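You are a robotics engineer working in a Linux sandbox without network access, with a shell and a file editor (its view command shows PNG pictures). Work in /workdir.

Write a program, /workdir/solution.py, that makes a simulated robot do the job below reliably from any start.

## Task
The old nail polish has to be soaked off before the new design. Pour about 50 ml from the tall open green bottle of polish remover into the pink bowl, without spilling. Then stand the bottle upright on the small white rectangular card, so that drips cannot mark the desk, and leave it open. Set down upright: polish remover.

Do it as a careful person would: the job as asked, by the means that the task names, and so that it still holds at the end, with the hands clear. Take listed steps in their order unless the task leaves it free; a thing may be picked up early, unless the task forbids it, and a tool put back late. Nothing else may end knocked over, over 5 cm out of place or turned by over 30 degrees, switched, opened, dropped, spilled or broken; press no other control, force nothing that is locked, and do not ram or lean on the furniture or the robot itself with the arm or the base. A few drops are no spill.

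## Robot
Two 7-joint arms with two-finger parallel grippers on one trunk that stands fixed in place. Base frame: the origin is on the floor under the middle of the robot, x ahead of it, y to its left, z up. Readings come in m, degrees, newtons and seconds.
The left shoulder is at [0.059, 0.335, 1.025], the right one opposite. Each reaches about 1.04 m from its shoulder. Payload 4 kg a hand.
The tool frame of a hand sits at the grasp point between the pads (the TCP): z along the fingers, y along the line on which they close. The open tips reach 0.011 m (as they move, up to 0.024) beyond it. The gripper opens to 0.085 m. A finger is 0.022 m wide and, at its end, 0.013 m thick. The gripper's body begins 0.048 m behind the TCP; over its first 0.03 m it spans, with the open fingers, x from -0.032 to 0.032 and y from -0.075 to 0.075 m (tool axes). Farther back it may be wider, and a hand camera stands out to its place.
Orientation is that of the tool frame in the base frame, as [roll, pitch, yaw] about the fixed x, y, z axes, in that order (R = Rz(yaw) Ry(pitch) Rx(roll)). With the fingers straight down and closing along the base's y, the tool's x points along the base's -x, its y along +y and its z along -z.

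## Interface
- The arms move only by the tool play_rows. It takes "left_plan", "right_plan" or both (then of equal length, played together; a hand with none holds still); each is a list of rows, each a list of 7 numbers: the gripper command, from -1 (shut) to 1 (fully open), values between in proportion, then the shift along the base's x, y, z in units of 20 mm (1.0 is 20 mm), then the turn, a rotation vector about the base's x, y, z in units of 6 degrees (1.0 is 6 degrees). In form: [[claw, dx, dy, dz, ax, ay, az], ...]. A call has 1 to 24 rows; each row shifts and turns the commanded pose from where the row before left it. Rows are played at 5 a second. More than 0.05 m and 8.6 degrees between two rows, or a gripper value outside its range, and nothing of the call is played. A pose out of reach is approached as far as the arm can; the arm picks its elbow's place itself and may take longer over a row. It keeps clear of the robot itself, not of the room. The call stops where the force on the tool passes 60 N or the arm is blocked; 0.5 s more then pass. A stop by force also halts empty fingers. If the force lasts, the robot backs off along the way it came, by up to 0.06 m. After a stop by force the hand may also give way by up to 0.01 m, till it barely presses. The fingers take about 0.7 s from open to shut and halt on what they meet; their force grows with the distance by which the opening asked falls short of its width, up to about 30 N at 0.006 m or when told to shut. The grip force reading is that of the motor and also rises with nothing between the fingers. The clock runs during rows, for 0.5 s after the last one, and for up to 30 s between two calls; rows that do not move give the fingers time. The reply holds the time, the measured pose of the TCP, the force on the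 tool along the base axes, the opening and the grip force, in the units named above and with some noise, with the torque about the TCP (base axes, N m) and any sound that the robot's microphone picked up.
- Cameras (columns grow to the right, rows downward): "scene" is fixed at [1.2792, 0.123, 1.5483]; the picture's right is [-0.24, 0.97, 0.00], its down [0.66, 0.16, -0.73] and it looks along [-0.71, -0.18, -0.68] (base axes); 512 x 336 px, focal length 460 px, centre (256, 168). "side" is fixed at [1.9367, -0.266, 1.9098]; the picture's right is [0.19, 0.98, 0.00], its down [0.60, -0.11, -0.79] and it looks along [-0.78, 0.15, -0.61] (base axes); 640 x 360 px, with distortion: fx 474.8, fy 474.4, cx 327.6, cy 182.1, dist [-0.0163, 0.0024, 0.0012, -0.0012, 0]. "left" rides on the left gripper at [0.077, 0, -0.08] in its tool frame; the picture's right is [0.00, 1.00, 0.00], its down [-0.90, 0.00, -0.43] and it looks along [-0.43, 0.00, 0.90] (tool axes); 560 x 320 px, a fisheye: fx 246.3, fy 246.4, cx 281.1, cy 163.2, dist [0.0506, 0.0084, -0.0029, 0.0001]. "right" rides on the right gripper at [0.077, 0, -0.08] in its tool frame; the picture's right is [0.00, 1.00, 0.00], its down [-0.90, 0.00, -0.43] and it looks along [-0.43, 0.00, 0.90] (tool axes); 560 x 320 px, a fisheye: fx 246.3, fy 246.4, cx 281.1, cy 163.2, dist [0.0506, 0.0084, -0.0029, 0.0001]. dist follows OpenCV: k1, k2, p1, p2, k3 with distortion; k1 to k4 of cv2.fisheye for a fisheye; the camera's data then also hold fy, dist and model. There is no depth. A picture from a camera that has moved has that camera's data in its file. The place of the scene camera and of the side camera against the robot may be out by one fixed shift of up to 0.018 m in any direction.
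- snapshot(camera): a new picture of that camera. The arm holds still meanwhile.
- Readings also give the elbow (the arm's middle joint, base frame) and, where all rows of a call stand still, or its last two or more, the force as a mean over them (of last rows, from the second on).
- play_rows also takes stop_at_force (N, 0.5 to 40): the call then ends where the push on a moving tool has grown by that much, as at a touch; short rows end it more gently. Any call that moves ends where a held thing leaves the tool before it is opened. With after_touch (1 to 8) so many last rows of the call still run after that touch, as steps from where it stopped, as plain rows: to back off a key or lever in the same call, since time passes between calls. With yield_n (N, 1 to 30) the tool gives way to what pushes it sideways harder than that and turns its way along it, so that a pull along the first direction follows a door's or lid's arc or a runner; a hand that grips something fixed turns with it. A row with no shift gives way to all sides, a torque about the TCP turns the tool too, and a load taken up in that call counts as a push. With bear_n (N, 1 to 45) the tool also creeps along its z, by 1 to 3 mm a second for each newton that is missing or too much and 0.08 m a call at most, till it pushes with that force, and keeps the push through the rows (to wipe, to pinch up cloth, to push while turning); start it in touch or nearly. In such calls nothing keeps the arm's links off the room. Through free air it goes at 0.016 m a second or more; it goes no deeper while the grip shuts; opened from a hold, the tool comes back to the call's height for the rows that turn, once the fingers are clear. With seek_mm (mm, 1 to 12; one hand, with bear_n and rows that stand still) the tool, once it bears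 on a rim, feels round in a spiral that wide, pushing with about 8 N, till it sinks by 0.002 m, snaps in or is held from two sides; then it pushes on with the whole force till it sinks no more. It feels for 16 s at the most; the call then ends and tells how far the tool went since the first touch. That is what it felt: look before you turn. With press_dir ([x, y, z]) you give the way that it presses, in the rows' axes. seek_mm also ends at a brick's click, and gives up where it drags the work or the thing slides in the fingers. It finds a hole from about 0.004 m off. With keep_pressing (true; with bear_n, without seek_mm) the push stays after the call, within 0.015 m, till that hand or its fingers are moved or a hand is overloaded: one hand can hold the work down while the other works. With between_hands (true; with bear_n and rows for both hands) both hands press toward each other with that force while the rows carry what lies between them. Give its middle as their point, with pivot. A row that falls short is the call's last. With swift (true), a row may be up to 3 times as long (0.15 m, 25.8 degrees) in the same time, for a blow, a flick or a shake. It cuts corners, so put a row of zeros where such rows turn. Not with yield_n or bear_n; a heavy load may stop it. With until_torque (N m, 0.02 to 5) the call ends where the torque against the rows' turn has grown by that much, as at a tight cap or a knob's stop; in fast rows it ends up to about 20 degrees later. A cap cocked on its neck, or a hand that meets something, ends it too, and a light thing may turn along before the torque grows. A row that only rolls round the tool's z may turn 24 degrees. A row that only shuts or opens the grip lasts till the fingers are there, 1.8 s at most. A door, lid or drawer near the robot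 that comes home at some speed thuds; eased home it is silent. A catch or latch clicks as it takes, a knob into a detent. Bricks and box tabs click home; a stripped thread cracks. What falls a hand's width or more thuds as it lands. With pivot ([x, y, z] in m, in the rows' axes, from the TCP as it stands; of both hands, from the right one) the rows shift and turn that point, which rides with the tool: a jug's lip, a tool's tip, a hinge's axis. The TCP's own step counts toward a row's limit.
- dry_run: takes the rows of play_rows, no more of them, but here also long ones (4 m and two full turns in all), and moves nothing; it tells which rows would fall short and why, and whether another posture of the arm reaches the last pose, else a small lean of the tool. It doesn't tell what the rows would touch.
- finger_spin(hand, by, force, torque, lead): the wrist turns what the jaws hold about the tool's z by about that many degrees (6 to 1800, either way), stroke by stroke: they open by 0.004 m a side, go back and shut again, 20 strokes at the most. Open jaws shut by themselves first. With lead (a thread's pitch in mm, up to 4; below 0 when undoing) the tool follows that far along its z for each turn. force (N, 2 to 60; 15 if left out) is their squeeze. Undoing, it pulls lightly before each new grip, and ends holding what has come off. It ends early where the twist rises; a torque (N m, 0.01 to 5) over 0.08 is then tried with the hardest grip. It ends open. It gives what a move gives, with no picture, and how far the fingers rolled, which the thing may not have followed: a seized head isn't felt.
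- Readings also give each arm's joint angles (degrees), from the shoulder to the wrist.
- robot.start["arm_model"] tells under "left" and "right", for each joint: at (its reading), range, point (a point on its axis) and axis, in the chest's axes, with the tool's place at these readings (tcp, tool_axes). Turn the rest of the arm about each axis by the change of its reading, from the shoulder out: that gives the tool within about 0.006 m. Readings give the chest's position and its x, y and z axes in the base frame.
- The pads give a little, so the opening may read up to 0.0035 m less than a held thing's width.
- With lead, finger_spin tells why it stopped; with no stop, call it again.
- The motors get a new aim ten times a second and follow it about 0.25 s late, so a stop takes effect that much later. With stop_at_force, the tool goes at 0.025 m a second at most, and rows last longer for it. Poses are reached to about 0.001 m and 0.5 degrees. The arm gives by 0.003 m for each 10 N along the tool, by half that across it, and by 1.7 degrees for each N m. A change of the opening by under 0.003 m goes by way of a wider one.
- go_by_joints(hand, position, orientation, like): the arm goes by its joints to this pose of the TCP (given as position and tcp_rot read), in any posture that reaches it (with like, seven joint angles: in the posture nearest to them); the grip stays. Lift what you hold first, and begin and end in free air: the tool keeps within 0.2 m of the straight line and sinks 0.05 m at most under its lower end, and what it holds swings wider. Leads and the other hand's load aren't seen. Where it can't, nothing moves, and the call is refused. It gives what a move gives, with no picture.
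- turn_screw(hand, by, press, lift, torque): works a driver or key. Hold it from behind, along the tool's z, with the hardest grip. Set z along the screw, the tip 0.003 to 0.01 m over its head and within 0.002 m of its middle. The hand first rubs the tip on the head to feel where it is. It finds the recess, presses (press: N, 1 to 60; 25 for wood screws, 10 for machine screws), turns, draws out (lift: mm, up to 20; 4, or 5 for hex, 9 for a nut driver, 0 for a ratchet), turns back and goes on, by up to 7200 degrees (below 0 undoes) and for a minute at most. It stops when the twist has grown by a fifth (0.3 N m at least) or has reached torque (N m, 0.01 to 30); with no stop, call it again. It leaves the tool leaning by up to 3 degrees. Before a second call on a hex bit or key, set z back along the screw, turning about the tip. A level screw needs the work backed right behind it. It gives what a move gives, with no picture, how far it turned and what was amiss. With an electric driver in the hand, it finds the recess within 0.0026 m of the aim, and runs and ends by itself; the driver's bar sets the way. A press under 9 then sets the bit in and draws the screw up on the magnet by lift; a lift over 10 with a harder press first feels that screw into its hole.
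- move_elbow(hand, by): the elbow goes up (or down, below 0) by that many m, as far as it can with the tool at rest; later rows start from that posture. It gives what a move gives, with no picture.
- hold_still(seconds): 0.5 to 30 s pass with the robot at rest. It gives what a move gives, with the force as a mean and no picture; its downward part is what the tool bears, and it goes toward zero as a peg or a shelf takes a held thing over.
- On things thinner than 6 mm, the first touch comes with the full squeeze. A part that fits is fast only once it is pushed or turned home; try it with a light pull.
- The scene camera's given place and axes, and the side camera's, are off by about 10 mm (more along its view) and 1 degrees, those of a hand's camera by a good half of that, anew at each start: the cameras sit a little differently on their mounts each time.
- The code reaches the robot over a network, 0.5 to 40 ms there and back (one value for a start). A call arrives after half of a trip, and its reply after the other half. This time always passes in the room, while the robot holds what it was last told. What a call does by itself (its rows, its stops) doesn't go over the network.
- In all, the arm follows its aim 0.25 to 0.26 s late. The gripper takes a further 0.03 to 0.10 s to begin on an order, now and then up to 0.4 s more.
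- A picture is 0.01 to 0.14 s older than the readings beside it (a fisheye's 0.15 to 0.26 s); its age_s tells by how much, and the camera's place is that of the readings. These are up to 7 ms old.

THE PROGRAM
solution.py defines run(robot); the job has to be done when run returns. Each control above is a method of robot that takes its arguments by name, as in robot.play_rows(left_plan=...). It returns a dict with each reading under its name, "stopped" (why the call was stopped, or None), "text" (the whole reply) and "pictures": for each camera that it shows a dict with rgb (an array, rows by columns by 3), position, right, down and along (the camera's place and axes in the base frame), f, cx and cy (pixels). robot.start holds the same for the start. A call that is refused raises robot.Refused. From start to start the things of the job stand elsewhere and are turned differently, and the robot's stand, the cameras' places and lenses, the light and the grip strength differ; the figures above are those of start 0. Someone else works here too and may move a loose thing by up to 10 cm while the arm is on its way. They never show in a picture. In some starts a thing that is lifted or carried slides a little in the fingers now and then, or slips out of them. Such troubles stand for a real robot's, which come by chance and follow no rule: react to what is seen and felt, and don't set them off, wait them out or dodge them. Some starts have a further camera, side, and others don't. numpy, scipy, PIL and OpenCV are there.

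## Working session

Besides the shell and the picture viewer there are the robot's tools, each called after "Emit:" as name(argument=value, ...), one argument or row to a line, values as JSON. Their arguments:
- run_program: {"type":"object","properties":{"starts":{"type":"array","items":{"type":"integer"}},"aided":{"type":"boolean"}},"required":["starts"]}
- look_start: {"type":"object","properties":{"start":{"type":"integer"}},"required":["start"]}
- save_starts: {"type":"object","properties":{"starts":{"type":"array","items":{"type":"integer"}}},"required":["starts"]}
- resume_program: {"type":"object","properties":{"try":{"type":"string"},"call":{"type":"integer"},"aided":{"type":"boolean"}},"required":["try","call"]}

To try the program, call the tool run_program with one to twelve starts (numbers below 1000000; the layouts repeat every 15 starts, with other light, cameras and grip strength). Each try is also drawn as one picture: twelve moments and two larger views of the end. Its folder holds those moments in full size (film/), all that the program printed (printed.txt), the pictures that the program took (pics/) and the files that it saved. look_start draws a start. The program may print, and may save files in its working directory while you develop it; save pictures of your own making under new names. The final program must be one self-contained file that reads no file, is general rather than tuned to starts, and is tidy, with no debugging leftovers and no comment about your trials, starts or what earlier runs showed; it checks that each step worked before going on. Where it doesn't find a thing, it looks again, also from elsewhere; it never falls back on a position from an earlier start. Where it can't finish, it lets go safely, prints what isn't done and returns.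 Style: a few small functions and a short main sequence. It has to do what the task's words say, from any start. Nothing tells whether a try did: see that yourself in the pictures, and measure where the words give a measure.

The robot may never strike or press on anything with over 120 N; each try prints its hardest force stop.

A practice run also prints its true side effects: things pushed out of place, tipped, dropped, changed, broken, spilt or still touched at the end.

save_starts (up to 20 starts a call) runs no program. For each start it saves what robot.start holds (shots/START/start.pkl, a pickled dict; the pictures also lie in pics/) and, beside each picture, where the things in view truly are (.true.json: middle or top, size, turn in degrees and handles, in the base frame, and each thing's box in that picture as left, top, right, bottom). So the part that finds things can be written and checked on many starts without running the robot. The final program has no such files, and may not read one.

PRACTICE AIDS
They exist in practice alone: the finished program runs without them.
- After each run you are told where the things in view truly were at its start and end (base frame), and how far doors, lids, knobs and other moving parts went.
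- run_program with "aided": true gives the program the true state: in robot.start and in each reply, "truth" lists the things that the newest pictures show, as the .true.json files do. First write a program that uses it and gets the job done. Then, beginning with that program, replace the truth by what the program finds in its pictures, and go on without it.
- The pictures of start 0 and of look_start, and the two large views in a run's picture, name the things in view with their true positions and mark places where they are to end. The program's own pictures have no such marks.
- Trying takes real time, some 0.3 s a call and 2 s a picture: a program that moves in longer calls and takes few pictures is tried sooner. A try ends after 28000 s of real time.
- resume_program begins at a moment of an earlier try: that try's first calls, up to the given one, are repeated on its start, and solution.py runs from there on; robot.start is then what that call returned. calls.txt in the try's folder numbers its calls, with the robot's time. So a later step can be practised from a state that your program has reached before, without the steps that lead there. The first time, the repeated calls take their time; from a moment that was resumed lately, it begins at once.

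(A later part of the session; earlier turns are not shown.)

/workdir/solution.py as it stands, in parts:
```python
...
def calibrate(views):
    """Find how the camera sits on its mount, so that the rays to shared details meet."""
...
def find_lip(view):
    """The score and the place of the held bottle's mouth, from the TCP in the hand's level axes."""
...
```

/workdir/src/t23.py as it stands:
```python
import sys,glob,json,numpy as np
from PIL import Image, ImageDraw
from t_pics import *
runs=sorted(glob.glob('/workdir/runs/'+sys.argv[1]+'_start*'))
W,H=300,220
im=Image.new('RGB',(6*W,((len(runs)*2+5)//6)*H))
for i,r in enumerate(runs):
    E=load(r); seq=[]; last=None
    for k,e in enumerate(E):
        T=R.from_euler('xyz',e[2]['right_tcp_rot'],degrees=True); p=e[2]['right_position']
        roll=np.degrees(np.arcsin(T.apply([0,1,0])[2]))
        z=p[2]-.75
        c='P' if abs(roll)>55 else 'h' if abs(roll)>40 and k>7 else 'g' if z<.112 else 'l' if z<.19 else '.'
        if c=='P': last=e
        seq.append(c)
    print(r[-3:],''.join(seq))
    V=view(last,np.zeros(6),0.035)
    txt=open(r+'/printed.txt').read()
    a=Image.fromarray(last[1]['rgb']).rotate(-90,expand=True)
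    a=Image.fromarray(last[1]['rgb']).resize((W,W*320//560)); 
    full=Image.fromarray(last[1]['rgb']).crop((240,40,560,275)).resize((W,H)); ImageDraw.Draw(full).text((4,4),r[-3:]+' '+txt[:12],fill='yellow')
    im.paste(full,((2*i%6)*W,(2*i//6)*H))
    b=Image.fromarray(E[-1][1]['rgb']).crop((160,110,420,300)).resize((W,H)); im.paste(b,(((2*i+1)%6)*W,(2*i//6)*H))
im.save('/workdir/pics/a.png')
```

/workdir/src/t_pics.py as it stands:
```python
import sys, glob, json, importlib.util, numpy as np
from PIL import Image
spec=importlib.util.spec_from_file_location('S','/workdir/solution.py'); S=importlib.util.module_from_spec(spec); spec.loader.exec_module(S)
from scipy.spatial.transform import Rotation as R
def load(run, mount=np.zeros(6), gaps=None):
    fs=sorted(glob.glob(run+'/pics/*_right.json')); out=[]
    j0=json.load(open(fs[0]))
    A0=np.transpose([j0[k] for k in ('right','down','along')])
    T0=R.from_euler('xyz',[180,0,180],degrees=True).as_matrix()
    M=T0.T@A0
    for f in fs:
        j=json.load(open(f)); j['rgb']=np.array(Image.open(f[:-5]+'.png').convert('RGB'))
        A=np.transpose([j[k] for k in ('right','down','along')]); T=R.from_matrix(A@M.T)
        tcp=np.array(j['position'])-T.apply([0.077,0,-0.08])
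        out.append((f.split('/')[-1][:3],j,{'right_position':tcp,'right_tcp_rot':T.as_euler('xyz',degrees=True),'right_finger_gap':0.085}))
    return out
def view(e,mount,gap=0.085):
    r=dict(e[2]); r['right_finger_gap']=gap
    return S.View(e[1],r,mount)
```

View /workdir/pics/a.png

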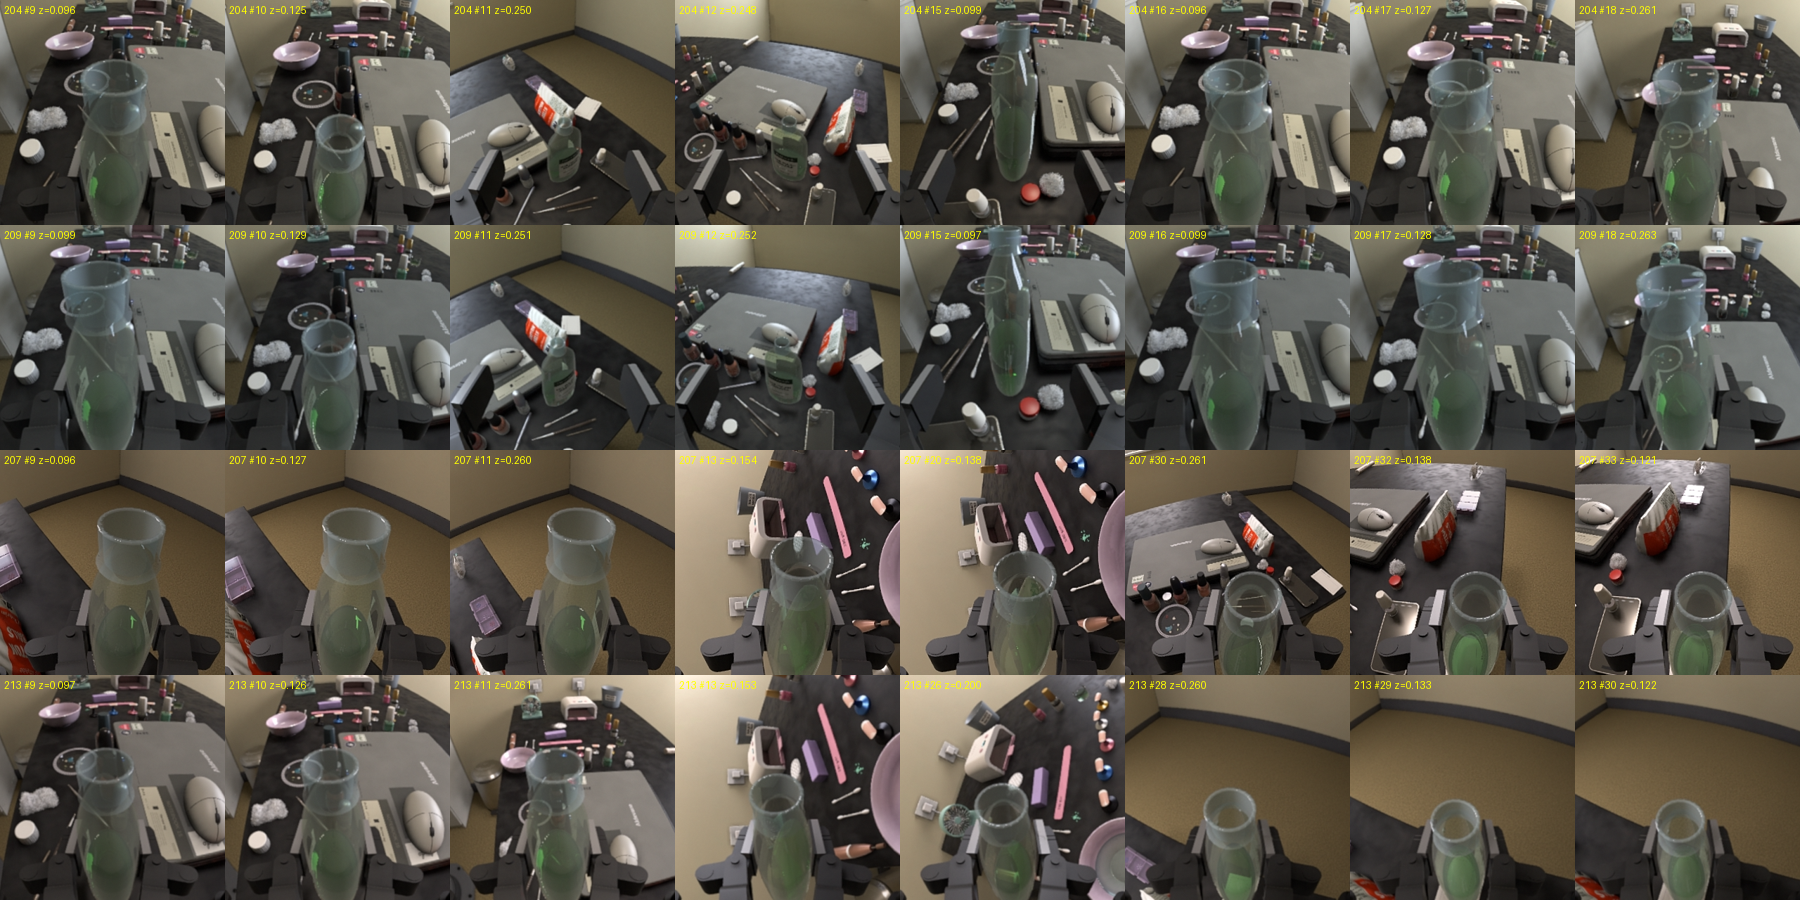

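Emit:
run_program(
  starts=[214,215,216,500123,731004,900011],
)

```text
start 214: the program ran to its end; ended at 367 s after 109 calls; force stops 0; side effects: none; picture: runs/022_start214/film.png
truly, at the start (base frame, m): polish remover bottle middle [0.764, -0.136, 0.832], turned -94.0 degrees; soaking bowl middle [0.69, 0.3, 0.773], turned -90.0 degrees; colour test card middle [0.862, -0.321, 0.75], turned -70.0 degrees; cotton wad middle [0.668, 0.0, 0.757]
truly, at the end (base frame, m): polish remover bottle middle [0.861, -0.322, 0.833], turned 127.0 degrees; soaking bowl middle [0.69, 0.3, 0.773], turned -90.0 degrees; colour test card middle [0.862, -0.321, 0.75], turned -70.0 degrees; top coat brush cap middle [0.728, -0.207, 0.79], turned 170.0 degrees; cotton ball bag middle [0.91, -0.223, 0.778]; top coat bottle middle [0.728, -0.207, 0.78], turned 170.0 degrees; mobile phone middle [0.695, -0.225, 0.756], turned -172.0 degrees; red glitter pot lid middle [0.779, -0.188, 0.763], turned -90.0 degrees; cotton ball middle [0.804, -0.18, 0.764]; red rhinestone lid middle [1.021, -0.263, 0.765], turned to -0.0 degrees (shut 0.0, open 110.0); silver rhinestone lid middle [1.055, -0.263, 0.765], turned to -0.0 degrees (shut 0.0, open 110.0); rhinestone case middle [1.055, -0.26, 0.757], turned -90.0 degrees; blue rhinestone lid middle [1.089, -0.263, 0.765], turned to -0.0 degrees (shut 0.0, open 110.0); electric nail file middle [0.655, 0.471, 0.76], turned -90.0 degrees; computer mouse middle [0.898, -0.082, 0.8], turned -106.0 degrees; used cotton swab middle [0.724, -0.104, 0.753], turned 75.0 degrees
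truly, parts that move: dial turns from 0 (shut) to 355 (open) degrees: 0 at the start, 0 to 0 on the way, 0 at the end; electric file switch slides from 0 (shut) to 9 (open) mm: 0 at the start, 0 to 0 on the way, 0 at the end; mouse wheel turns from 0 (shut) to 360 (open) degrees: 0 at the start, 0 to 0 on the way, 0 at the end; sanding bit turns from 0 (shut) to 360 (open) degrees: 0 at the start, 0 to 0 on the way, 0 at the end; red rhinestone lid turns from 0 (shut) to 110 (open) degrees: -0 at the start, -0 to -0 on the way, -0 at the end; silver rhinestone lid turns from 0 (shut) to 110 (open) degrees: -0 at the start, -0 to -0 on the way, -0 at the end; blue rhinestone lid turns from 0 (shut) to 110 (open) degrees: -0 at the start, -0 to -0 on the way, -0 at the end
Poured 48 ml; the open bottle stands on the card.

start 215: the program ran to its end; ended at 360 s after 106 calls; force stops 0; side effects: none; picture: runs/022_start215/film.png
truly, at the start (base frame, m): polish remover bottle middle [0.814, -0.136, 0.832], turned -94.0 degrees; soaking bowl middle [0.74, 0.3, 0.773], turned -90.0 degrees; colour test card middle [0.854, -0.316, 0.75], turned -90.0 degrees; cotton wad middle [0.718, 0.0, 0.757]; remover cap middle [0.71, -0.06, 0.759], turned -90.0 degrees
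truly, at the end (base frame, m): polish remover bottle middle [0.856, -0.315, 0.833], turned -110.0 degrees; soaking bowl middle [0.74, 0.3, 0.773], turned -90.0 degrees; colour test card middle [0.854, -0.316, 0.75], turned -90.0 degrees; top coat brush cap middle [0.778, -0.206, 0.79], turned 170.0 degrees; top coat bottle middle [0.778, -0.206, 0.78], turned 170.0 degrees; mobile phone middle [0.745, -0.225, 0.756], turned -172.0 degrees; red glitter pot lid middle [0.829, -0.188, 0.763], turned -90.0 degrees; cotton ball bag middle [0.96, -0.223, 0.778]; cotton ball middle [0.854, -0.18, 0.764]; dial middle [0.09, 0.63, 0.908], turned to 0.0 degrees (shut 0.0, open 355.0); kitchen timer middle [0.09, 0.63, 0.877], turned -10.0 degrees; red rhinestone lid middle [1.071, -0.263, 0.765], turned to -0.0 degrees (shut 0.0, open 110.0); used cotton swab middle [0.774, -0.103, 0.753], turned 75.0 degrees; dotting tool middle [0.752, -0.092, 0.753], turned 65.0 degrees; white polish brush cap middle [0.839, -0.06, 0.792], turned 180.0 degrees; silver rhinestone lid middle [1.105, -0.263, 0.765], turned to -0.0 degrees (shut 0.0, open 110.0)
truly, parts that move: dial turns from 0 (shut) to 355 (open) degrees: 0 at the start, 0 to 0 on the way, 0 at the end; mouse wheel turns from 0 (shut) to 360 (open) degrees: 0 at the start, 0 to 0 on the way, 0 at the end; sanding bit turns from 0 (shut) to 360 (open) degrees: 0 at the start, 0 to 0 on the way, 0 at the end; red rhinestone lid turns from 0 (shut) to 110 (open) degrees: -0 at the start, -0 to -0 on the way, -0 at the end; silver rhinestone lid turns from 0 (shut) to 110 (open) degrees: -0 at the start, -0 to -0 on the way, -0 at the end
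Poured 48 ml; the open bottle stands on the card.

start 216: the program ran to its end; ended at 437 s after 140 calls; force stops 0; side effects: none; picture: runs/022_start216/film.png
truly, at the start (base frame, m): polish remover bottle middle [0.869, -0.262, 0.832], turned 94.0 degrees; soaking bowl middle [0.629, 0.322, 0.773], turned 109.0 degrees; colour test card middle [0.766, -0.274, 0.75], turned -38.0 degrees; top coat brush cap middle [0.678, -0.157, 0.79], turned 170.0 degrees; mobile phone middle [0.645, -0.175, 0.756], turned -172.0 degrees; top coat bottle middle [0.678, -0.157, 0.78], turned 170.0 degrees; dotting tool middle [0.652, -0.042, 0.753], turned 65.0 degrees; remover cap middle [0.61, -0.01, 0.759], turned -90.0 degrees; red glitter pot lid middle [0.729, -0.138, 0.763], turned -90.0 degrees; used cotton swab middle [0.674, -0.054, 0.753], turned 75.0 degrees; cotton ball middle [0.754, -0.13, 0.764]; white polish brush cap middle [0.739, -0.01, 0.792], turned 180.0 degrees; cotton wad middle [0.618, 0.05, 0.757]; white polish bottle middle [0.739, -0.01, 0.775], turned 180.0 degrees; liner brush middle [0.696, 0.033, 0.753], turned 120.0 degrees; coral polish brush cap middle [0.735, 0.048, 0.791], turned 180.0 degrees
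truly, at the end (base frame, m): polish remover bottle middle [0.764, -0.27, 0.833], turned -44.0 degrees; soaking bowl middle [0.629, 0.322, 0.773], turned 109.0 degrees; colour test card middle [0.766, -0.274, 0.75], turned -38.0 degrees; top coat brush cap middle [0.678, -0.157, 0.79], turned 170.0 degrees; top coat bottle middle [0.678, -0.157, 0.78], turned 170.0 degrees; mobile phone middle [0.645, -0.175, 0.756], turned -172.0 degrees; cotton ball bag middle [0.86, -0.173, 0.778]; red glitter pot lid middle [0.729, -0.138, 0.763], turned -90.0 degrees; cotton ball middle [0.754, -0.13, 0.764]; electric nail file middle [0.605, 0.521, 0.76], turned -90.0 degrees; red rhinestone lid middle [0.971, -0.213, 0.765], turned to -0.0 degrees (shut 0.0, open 110.0); silver rhinestone lid middle [1.005, -0.213, 0.765], turned to -0.0 degrees (shut 0.0, open 110.0); used cotton swab middle [0.674, -0.054, 0.753], turned 75.0 degrees; dotting tool middle [0.652, -0.042, 0.753], turned 65.0 degrees; rhinestone case middle [1.005, -0.21, 0.757], turned -90.0 degrees; white polish brush cap middle [0.739, -0.01, 0.792], turned 180.0 degrees
truly, parts that move: sanding bit turns from 0 (shut) to 360 (open) degrees: 0 at the start, 0 to 0 on the way, 0 at the end; fan rotor turns from 0 (shut) to 360 (open) degrees: -0 at the start, -0 to -0 on the way, -0 at the end; phone wake button slides from 0 (shut) to 1 (open) mm: -0 at the start, -0 to -0 on the way, -0 at the end; red rhinestone lid turns from 0 (shut) to 110 (open) degrees: -0 at the start, -0 to -0 on the way, -0 at the end; silver rhinestone lid turns from 0 (shut) to 110 (open) degrees: -0 at the start, -0 to -0 on the way, -0 at the end; blue rhinestone lid turns from 0 (shut) to 110 (open) degrees: -0 at the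 start, -0 to -0 on the way, -0 at the end; mouse wheel turns from 0 (shut) to 360 (open) degrees: 0 at the start, 0 to 0 on the way, 0 at the end
Poured 52 ml; the open bottle stands on the card.

start 500123: the program ran to its end; ended at 364 s after 104 calls; force stops 0; side effects: none; picture: runs/022_start500123/film.png
truly, at the start (base frame, m): polish remover bottle middle [0.895, -0.328, 0.832], turned -147.0 degrees; soaking bowl middle [0.682, 0.284, 0.773], turned 91.0 degrees; colour test card middle [0.707, -0.329, 0.75], turned 94.0 degrees; top coat brush cap middle [0.728, -0.207, 0.79], turned 170.0 degrees; mobile phone middle [0.695, -0.225, 0.756], turned -172.0 degrees; top coat bottle middle [0.728, -0.207, 0.78], turned 170.0 degrees; remover cap middle [0.66, -0.06, 0.759], turned -90.0 degrees; dotting tool middle [0.702, -0.092, 0.753], turned 65.0 degrees; used cotton swab middle [0.724, -0.104, 0.753], turned 75.0 degrees; red glitter pot lid middle [0.779, -0.188, 0.763], turned -90.0 degrees; cotton wad middle [0.668, 0.0, 0.757]; cotton ball middle [0.804, -0.18, 0.764]; white polish brush cap middle [0.788, -0.06, 0.792], turned 180.0 degrees
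truly, at the end (base frame, m): polish remover bottle middle [0.707, -0.328, 0.833], turned 115.0 degrees; soaking bowl middle [0.682, 0.284, 0.773], turned 91.0 degrees; colour test card middle [0.707, -0.329, 0.75], turned 94.0 degrees; top coat brush cap middle [0.728, -0.207, 0.79], turned 170.0 degrees; mobile phone middle [0.695, -0.225, 0.756], turned -172.0 degrees; top coat bottle middle [0.728, -0.207, 0.78], turned 170.0 degrees; red glitter pot lid middle [0.779, -0.188, 0.763], turned -90.0 degrees; cotton ball middle [0.804, -0.18, 0.764]; cotton ball bag middle [0.91, -0.223, 0.778]; electric nail file middle [0.655, 0.471, 0.76], turned -90.0 degrees; dotting tool middle [0.702, -0.092, 0.753], turned 65.0 degrees; used cotton swab middle [0.724, -0.104, 0.753], turned 75.0 degrees; dial middle [0.04, 0.63, 0.908], turned to 0.0 degrees (shut 0.0, open 355.0); kitchen timer middle [0.04, 0.63, 0.877], turned -10.0 degrees; remover cap middle [0.66, -0.06, 0.759], turned -90.0 degrees; white polish brush cap middle [0.788, -0.06, 0.792], turned 180.0 degrees
truly, parts that move: sanding bit turns from 0 (shut) to 360 (open) degrees: 0 at the start, 0 to 0 on the way, 0 at the end; electric file switch slides from 0 (shut) to 9 (open) mm: 0 at the start, 0 to 0 on the way, 0 at the end; dial turns from 0 (shut) to 355 (open) degrees: 0 at the start, 0 to 0 on the way, 0 at the end; red rhinestone lid turns from 0 (shut) to 110 (open) degrees: -0 at the start, -0 to -0 on the way, -0 at the end; silver rhinestone lid turns from 0 (shut) to 110 (open) degrees: -0 at the start, -0 to -0 on the way, -0 at the end; blue rhinestone lid turns from 0 (shut) to 110 (open) degrees: -0 at the start, -0 to -0 on the way, -0 at the end; mouse wheel turns from 0 (shut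) to 360 (open) degrees: 0 at the start, 0 to 0 on the way, 0 at the end
Poured 48 ml; the open bottle stands on the card.

start 731004: the program ran to its end; ended at 382 s after 114 calls; force stops 0; side effects: none; picture: runs/022_start731004/film.png
truly, at the start (base frame, m): polish remover bottle middle [0.714, -0.086, 0.832], turned -94.0 degrees; soaking bowl middle [0.636, 0.276, 0.773], turned 83.0 degrees; colour test card middle [0.828, -0.269, 0.75], turned 110.0 degrees; top coat brush cap middle [0.678, -0.157, 0.79], turned 170.0 degrees; mobile phone middle [0.645, -0.175, 0.756], turned -172.0 degrees; top coat bottle middle [0.678, -0.157, 0.78], turned 170.0 degrees; cotton wad middle [0.618, 0.05, 0.757]; base coat brush cap middle [0.745, 0.183, 0.794], turned -174.0 degrees; clear palette dish middle [0.682, 0.139, 0.756], turned 161.0 degrees; remover cap middle [0.61, -0.01, 0.759], turned -90.0 degrees; red polish brush cap middle [0.737, 0.107, 0.796], turned -165.0 degrees; sanding bit middle [0.605, 0.444, 0.76], turned to 0.0 degrees (shut 0.0, open 360.0); red glitter pot lid middle [0.729, -0.138, 0.763], turned -90.0 degrees; coral polish brush cap middle [0.735, 0.048, 0.791], turned 180.0 degrees; dotting tool middle [0.652, -0.042, 0.753], turned 65.0 degrees
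truly, at the end (base frame, m): polish remover bottle middle [0.827, -0.269, 0.833], turned 113.0 degrees; soaking bowl middle [0.636, 0.276, 0.773], turned 83.0 degrees; colour test card middle [0.828, -0.269, 0.75], turned 110.0 degrees; cotton ball bag middle [0.86, -0.173, 0.778]; top coat brush cap middle [0.678, -0.157, 0.79], turned 170.0 degrees; top coat bottle middle [0.678, -0.157, 0.78], turned 170.0 degrees; red glitter pot lid middle [0.729, -0.138, 0.763], turned -90.0 degrees; cotton ball middle [0.754, -0.13, 0.764]; mobile phone middle [0.645, -0.175, 0.756], turned -172.0 degrees; red rhinestone lid middle [0.971, -0.213, 0.765], turned to -0.0 degrees (shut 0.0, open 110.0); silver rhinestone lid middle [1.005, -0.213, 0.765], turned to -0.0 degrees (shut 0.0, open 110.0); electric nail file middle [0.605, 0.521, 0.76], turned -90.0 degrees; rhinestone case middle [1.005, -0.21, 0.757], turned -90.0 degrees; blue rhinestone lid middle [1.039, -0.213, 0.765], turned to -0.0 degrees (shut 0.0, open 110.0); sanding bit middle [0.605, 0.444, 0.76], turned to 0.0 degrees (shut 0.0, open 360.0); computer mouse middle [0.849, -0.032, 0.8], turned -106.0 degrees
truly, parts that move: sanding bit turns from 0 (shut) to 360 (open) degrees: 0 at the start, 0 to 0 on the way, 0 at the end; fan rotor turns from 0 (shut) to 360 (open) degrees: -0 at the start, -0 to -0 on the way, -0 at the end; mouse wheel turns from 0 (shut) to 360 (open) degrees: 0 at the start, 0 to 0 on the way, 0 at the end; red rhinestone lid turns from 0 (shut) to 110 (open) degrees: -0 at the start, -0 to -0 on the way, -0 at the end; silver rhinestone lid turns from 0 (shut) to 110 (open) degrees: -0 at the start, -0 to -0 on the way, -0 at the end; blue rhinestone lid turns from 0 (shut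) to 110 (open) degrees: -0 at the start, -0 to -0 on the way, -0 at the end
Poured 52 ml; the open bottle stands on the card.

start 900011: the program ran to its end; ended at 383 s after 116 calls; force stops 0; side effects: none; picture: runs/022_start900011/film.png
truly, at the start (base frame, m): polish remover bottle middle [0.782, -0.348, 0.832], turned 9.0 degrees; soaking bowl middle [0.656, 0.188, 0.773], turned -92.0 degrees; colour test card middle [0.617, -0.362, 0.75], turned -18.0 degrees; red polish brush cap middle [0.737, 0.007, 0.796], turned -165.0 degrees; base coat brush cap middle [0.745, 0.083, 0.794], turned -174.0 degrees; cotton wad middle [0.618, -0.05, 0.757]; coral polish brush cap middle [0.735, -0.052, 0.791], turned 180.0 degrees; clear palette dish middle [0.682, 0.039, 0.756], turned 161.0 degrees; remover cap middle [0.61, -0.11, 0.759], turned -90.0 degrees; white polish brush cap middle [0.738, -0.11, 0.792], turned 180.0 degrees; red polish bottle middle [0.737, 0.007, 0.775], turned -165.0 degrees; base coat bottle middle [0.745, 0.083, 0.778], turned -174.0 degrees; coral polish bottle middle [0.735, -0.052, 0.776], turned 180.0 degrees; silver glitter pot lid middle [0.75, 0.041, 0.764], turned -90.0 degrees; liner brush middle [0.696, -0.067, 0.753], turned 120.0 degrees; dotting tool middle [0.652, -0.142, 0.753], turned 65.0 degrees
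truly, at the end (base frame, m): polish remover bottle middle [0.616, -0.361, 0.833], turned -30.0 degrees; soaking bowl middle [0.656, 0.188, 0.773], turned -92.0 degrees; colour test card middle [0.617, -0.362, 0.75], turned -18.0 degrees; top coat brush cap middle [0.678, -0.257, 0.79], turned 170.0 degrees; mobile phone middle [0.645, -0.275, 0.756], turned -172.0 degrees; top coat bottle middle [0.678, -0.257, 0.78], turned 170.0 degrees; red glitter pot lid middle [0.729, -0.238, 0.763], turned -90.0 degrees; dotting tool middle [0.652, -0.142, 0.753], turned 65.0 degrees; used cotton swab middle [0.674, -0.154, 0.753], turned 75.0 degrees; remover cap middle [0.61, -0.11, 0.759], turned -90.0 degrees; cotton ball middle [0.754, -0.23, 0.764]; white polish brush cap middle [0.738, -0.11, 0.792], turned 180.0 degrees; white polish bottle middle [0.738, -0.11, 0.775], turned 180.0 degrees; cotton wad middle [0.618, -0.05, 0.757]; liner brush middle [0.696, -0.067, 0.753], turned 120.0 degrees; coral polish brush cap middle [0.735, -0.052, 0.791], turned 180.0 degrees
truly, parts that move: fan rotor turns from 0 (shut) to 360 (open) degrees: -0 at the start, -0 to -0 on the way, -0 at the end; fan switch slides from 0 (shut) to 14 (open) mm: 0 at the start, 0 to 0 on the way, 0 at the end; mouse wheel turns from 0 (shut) to 360 (open) degrees: 0 at the start, 0 to 0 on the way, 0 at the end; red rhinestone lid turns from 0 (shut) to 110 (open) degrees: -0 at the start, -0 to -0 on the way, -0 at the end; silver rhinestone lid turns from 0 (shut) to 110 (open) degrees: -0 at the start, -0 to -0 on the way, -0 at the end; sanding bit turns from 0 (shut) to 360 (open) degrees: 0 at the start, 0 to 0 on the way, 0 at the end
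Poured 52 ml; the open bottle stands on the card.
```

```bash
cd /workdir/src; python t23.py 022; cat > t25.py <<'EOF'
from t_pics import *
for r in sorted(glob.glob('/workdir/runs/022_start*')):
    E=load(r); m=S.calibrate([view(e,np.zeros(6)) for e in E[:7]]); out=[]
    for k in (9,10,11,len(E)-8,len(E)-4):
        q,p=S.find_lip(view(E[k],m,0.034)); out.append(f'#{k} {q:.2f} {(p*1000).round().astype(int)}')
    print(r[-6:],*out)
EOF
python t25.py; cd ..; cmp solution.py runs/022_start214/solution.py && cmp solution.py runs/021_start202/solution.py && echo "same file"; grep -n -i -E "start [0-9]|trial|debug|runs/|truth|TODO" solution.py
```

```text
214 ........ggl.hPPPPPPPPPPPPh..ll...
215 ........ggl.hPPPPPPPPPPPh..lg...
216 ........g....ggl....ggl.hPPPPPPPPPPPh..lg...
123 ........ggl.hPPPPPPPPPPPh..lg...
004 ........ggl.hPPPPPPPPPPPPPh..ll...
011 ........ggl.hPPPPPPPPPPPPPh..lg...
art214 #9 0.69 [ 7 -2 65] #10 0.68 [ 7 -2 65] #11 0.76 [ 6 -2 65] #25 0.81 [ 5  0 64] #29 0.82 [-1 -1 41]
art215 #9 0.66 [ 5 -2 66] #10 0.63 [ 6 -2 66] #11 0.73 [ 6 -2 66] #24 0.81 [ 6 -1 66] #28 0.52 [ 6 -1 66]
art216 #9 0.29 [-22   0  42] #10 0.23 [-7  0 36] #11 0.34 [-30  -6  10] #36 0.89 [ 1 -2 65] #40 0.78 [ 0 -1 60]
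500123 #9 0.81 [ 0 -1 67] #10 0.84 [ 0 -1 67] #11 0.86 [ 0 -1 67] #24 0.79 [ 0 -1 66] #28 0.78 [-1 -1 67]
731004 #9 0.74 [ 7  0 68] #10 0.72 [ 7  0 68] #11 0.69 [ 6  0 68] #26 0.81 [ 2  0 66] #30 0.80 [-2 -1 52]
900011 #9 0.64 [ 2 -1 66] #10 0.72 [ 2 -1 66] #11 0.67 [ 2 -1 66] #26 0.84 [ 1 -1 66] #30 0.71 [ 1 -1 67]
same file
```

View /workdir/pics/a.png

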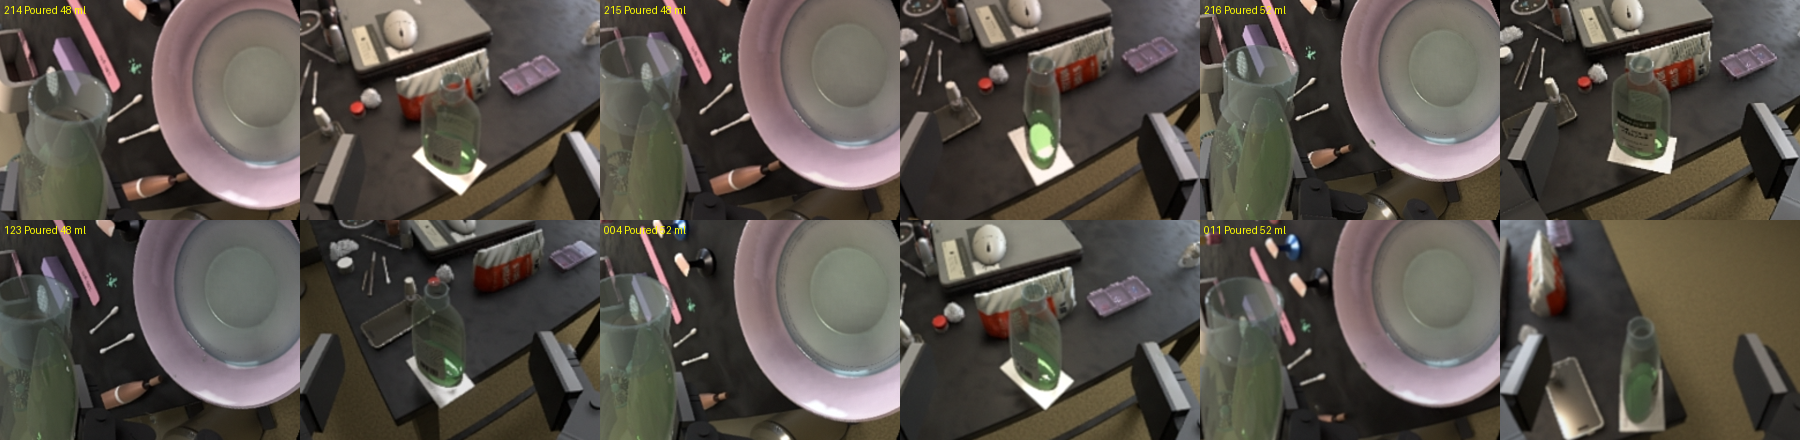

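```bash
cd /workdir/src; python - <<'EOF'
from t_pics import *
E=load('/workdir/runs/022_start216'); m=S.calibrate([view(e,np.zeros(6)) for e in E[:7]])
for k in (14,15,21,22,23):
    q,p=S.find_lip(view(E[k],m,0.034)); print(k,'hand height',round(E[k][2]['right_position'][2]-.75,3),'score',round(q,2),'lip mm',(p*1000).round())
EOF
```

```text
14 hand height 0.096 score 0.78 lip mm [ 4. -1. 66.]
15 hand height 0.124 score 0.86 lip mm [ 5. -1. 45.]
21 hand height 0.097 score 0.82 lip mm [ 5. -1. 65.]
22 hand height 0.127 score 0.84 lip mm [ 5. -1. 65.]
23 hand height 0.26 score 0.88 lip mm [ 4. -1. 65.]
```

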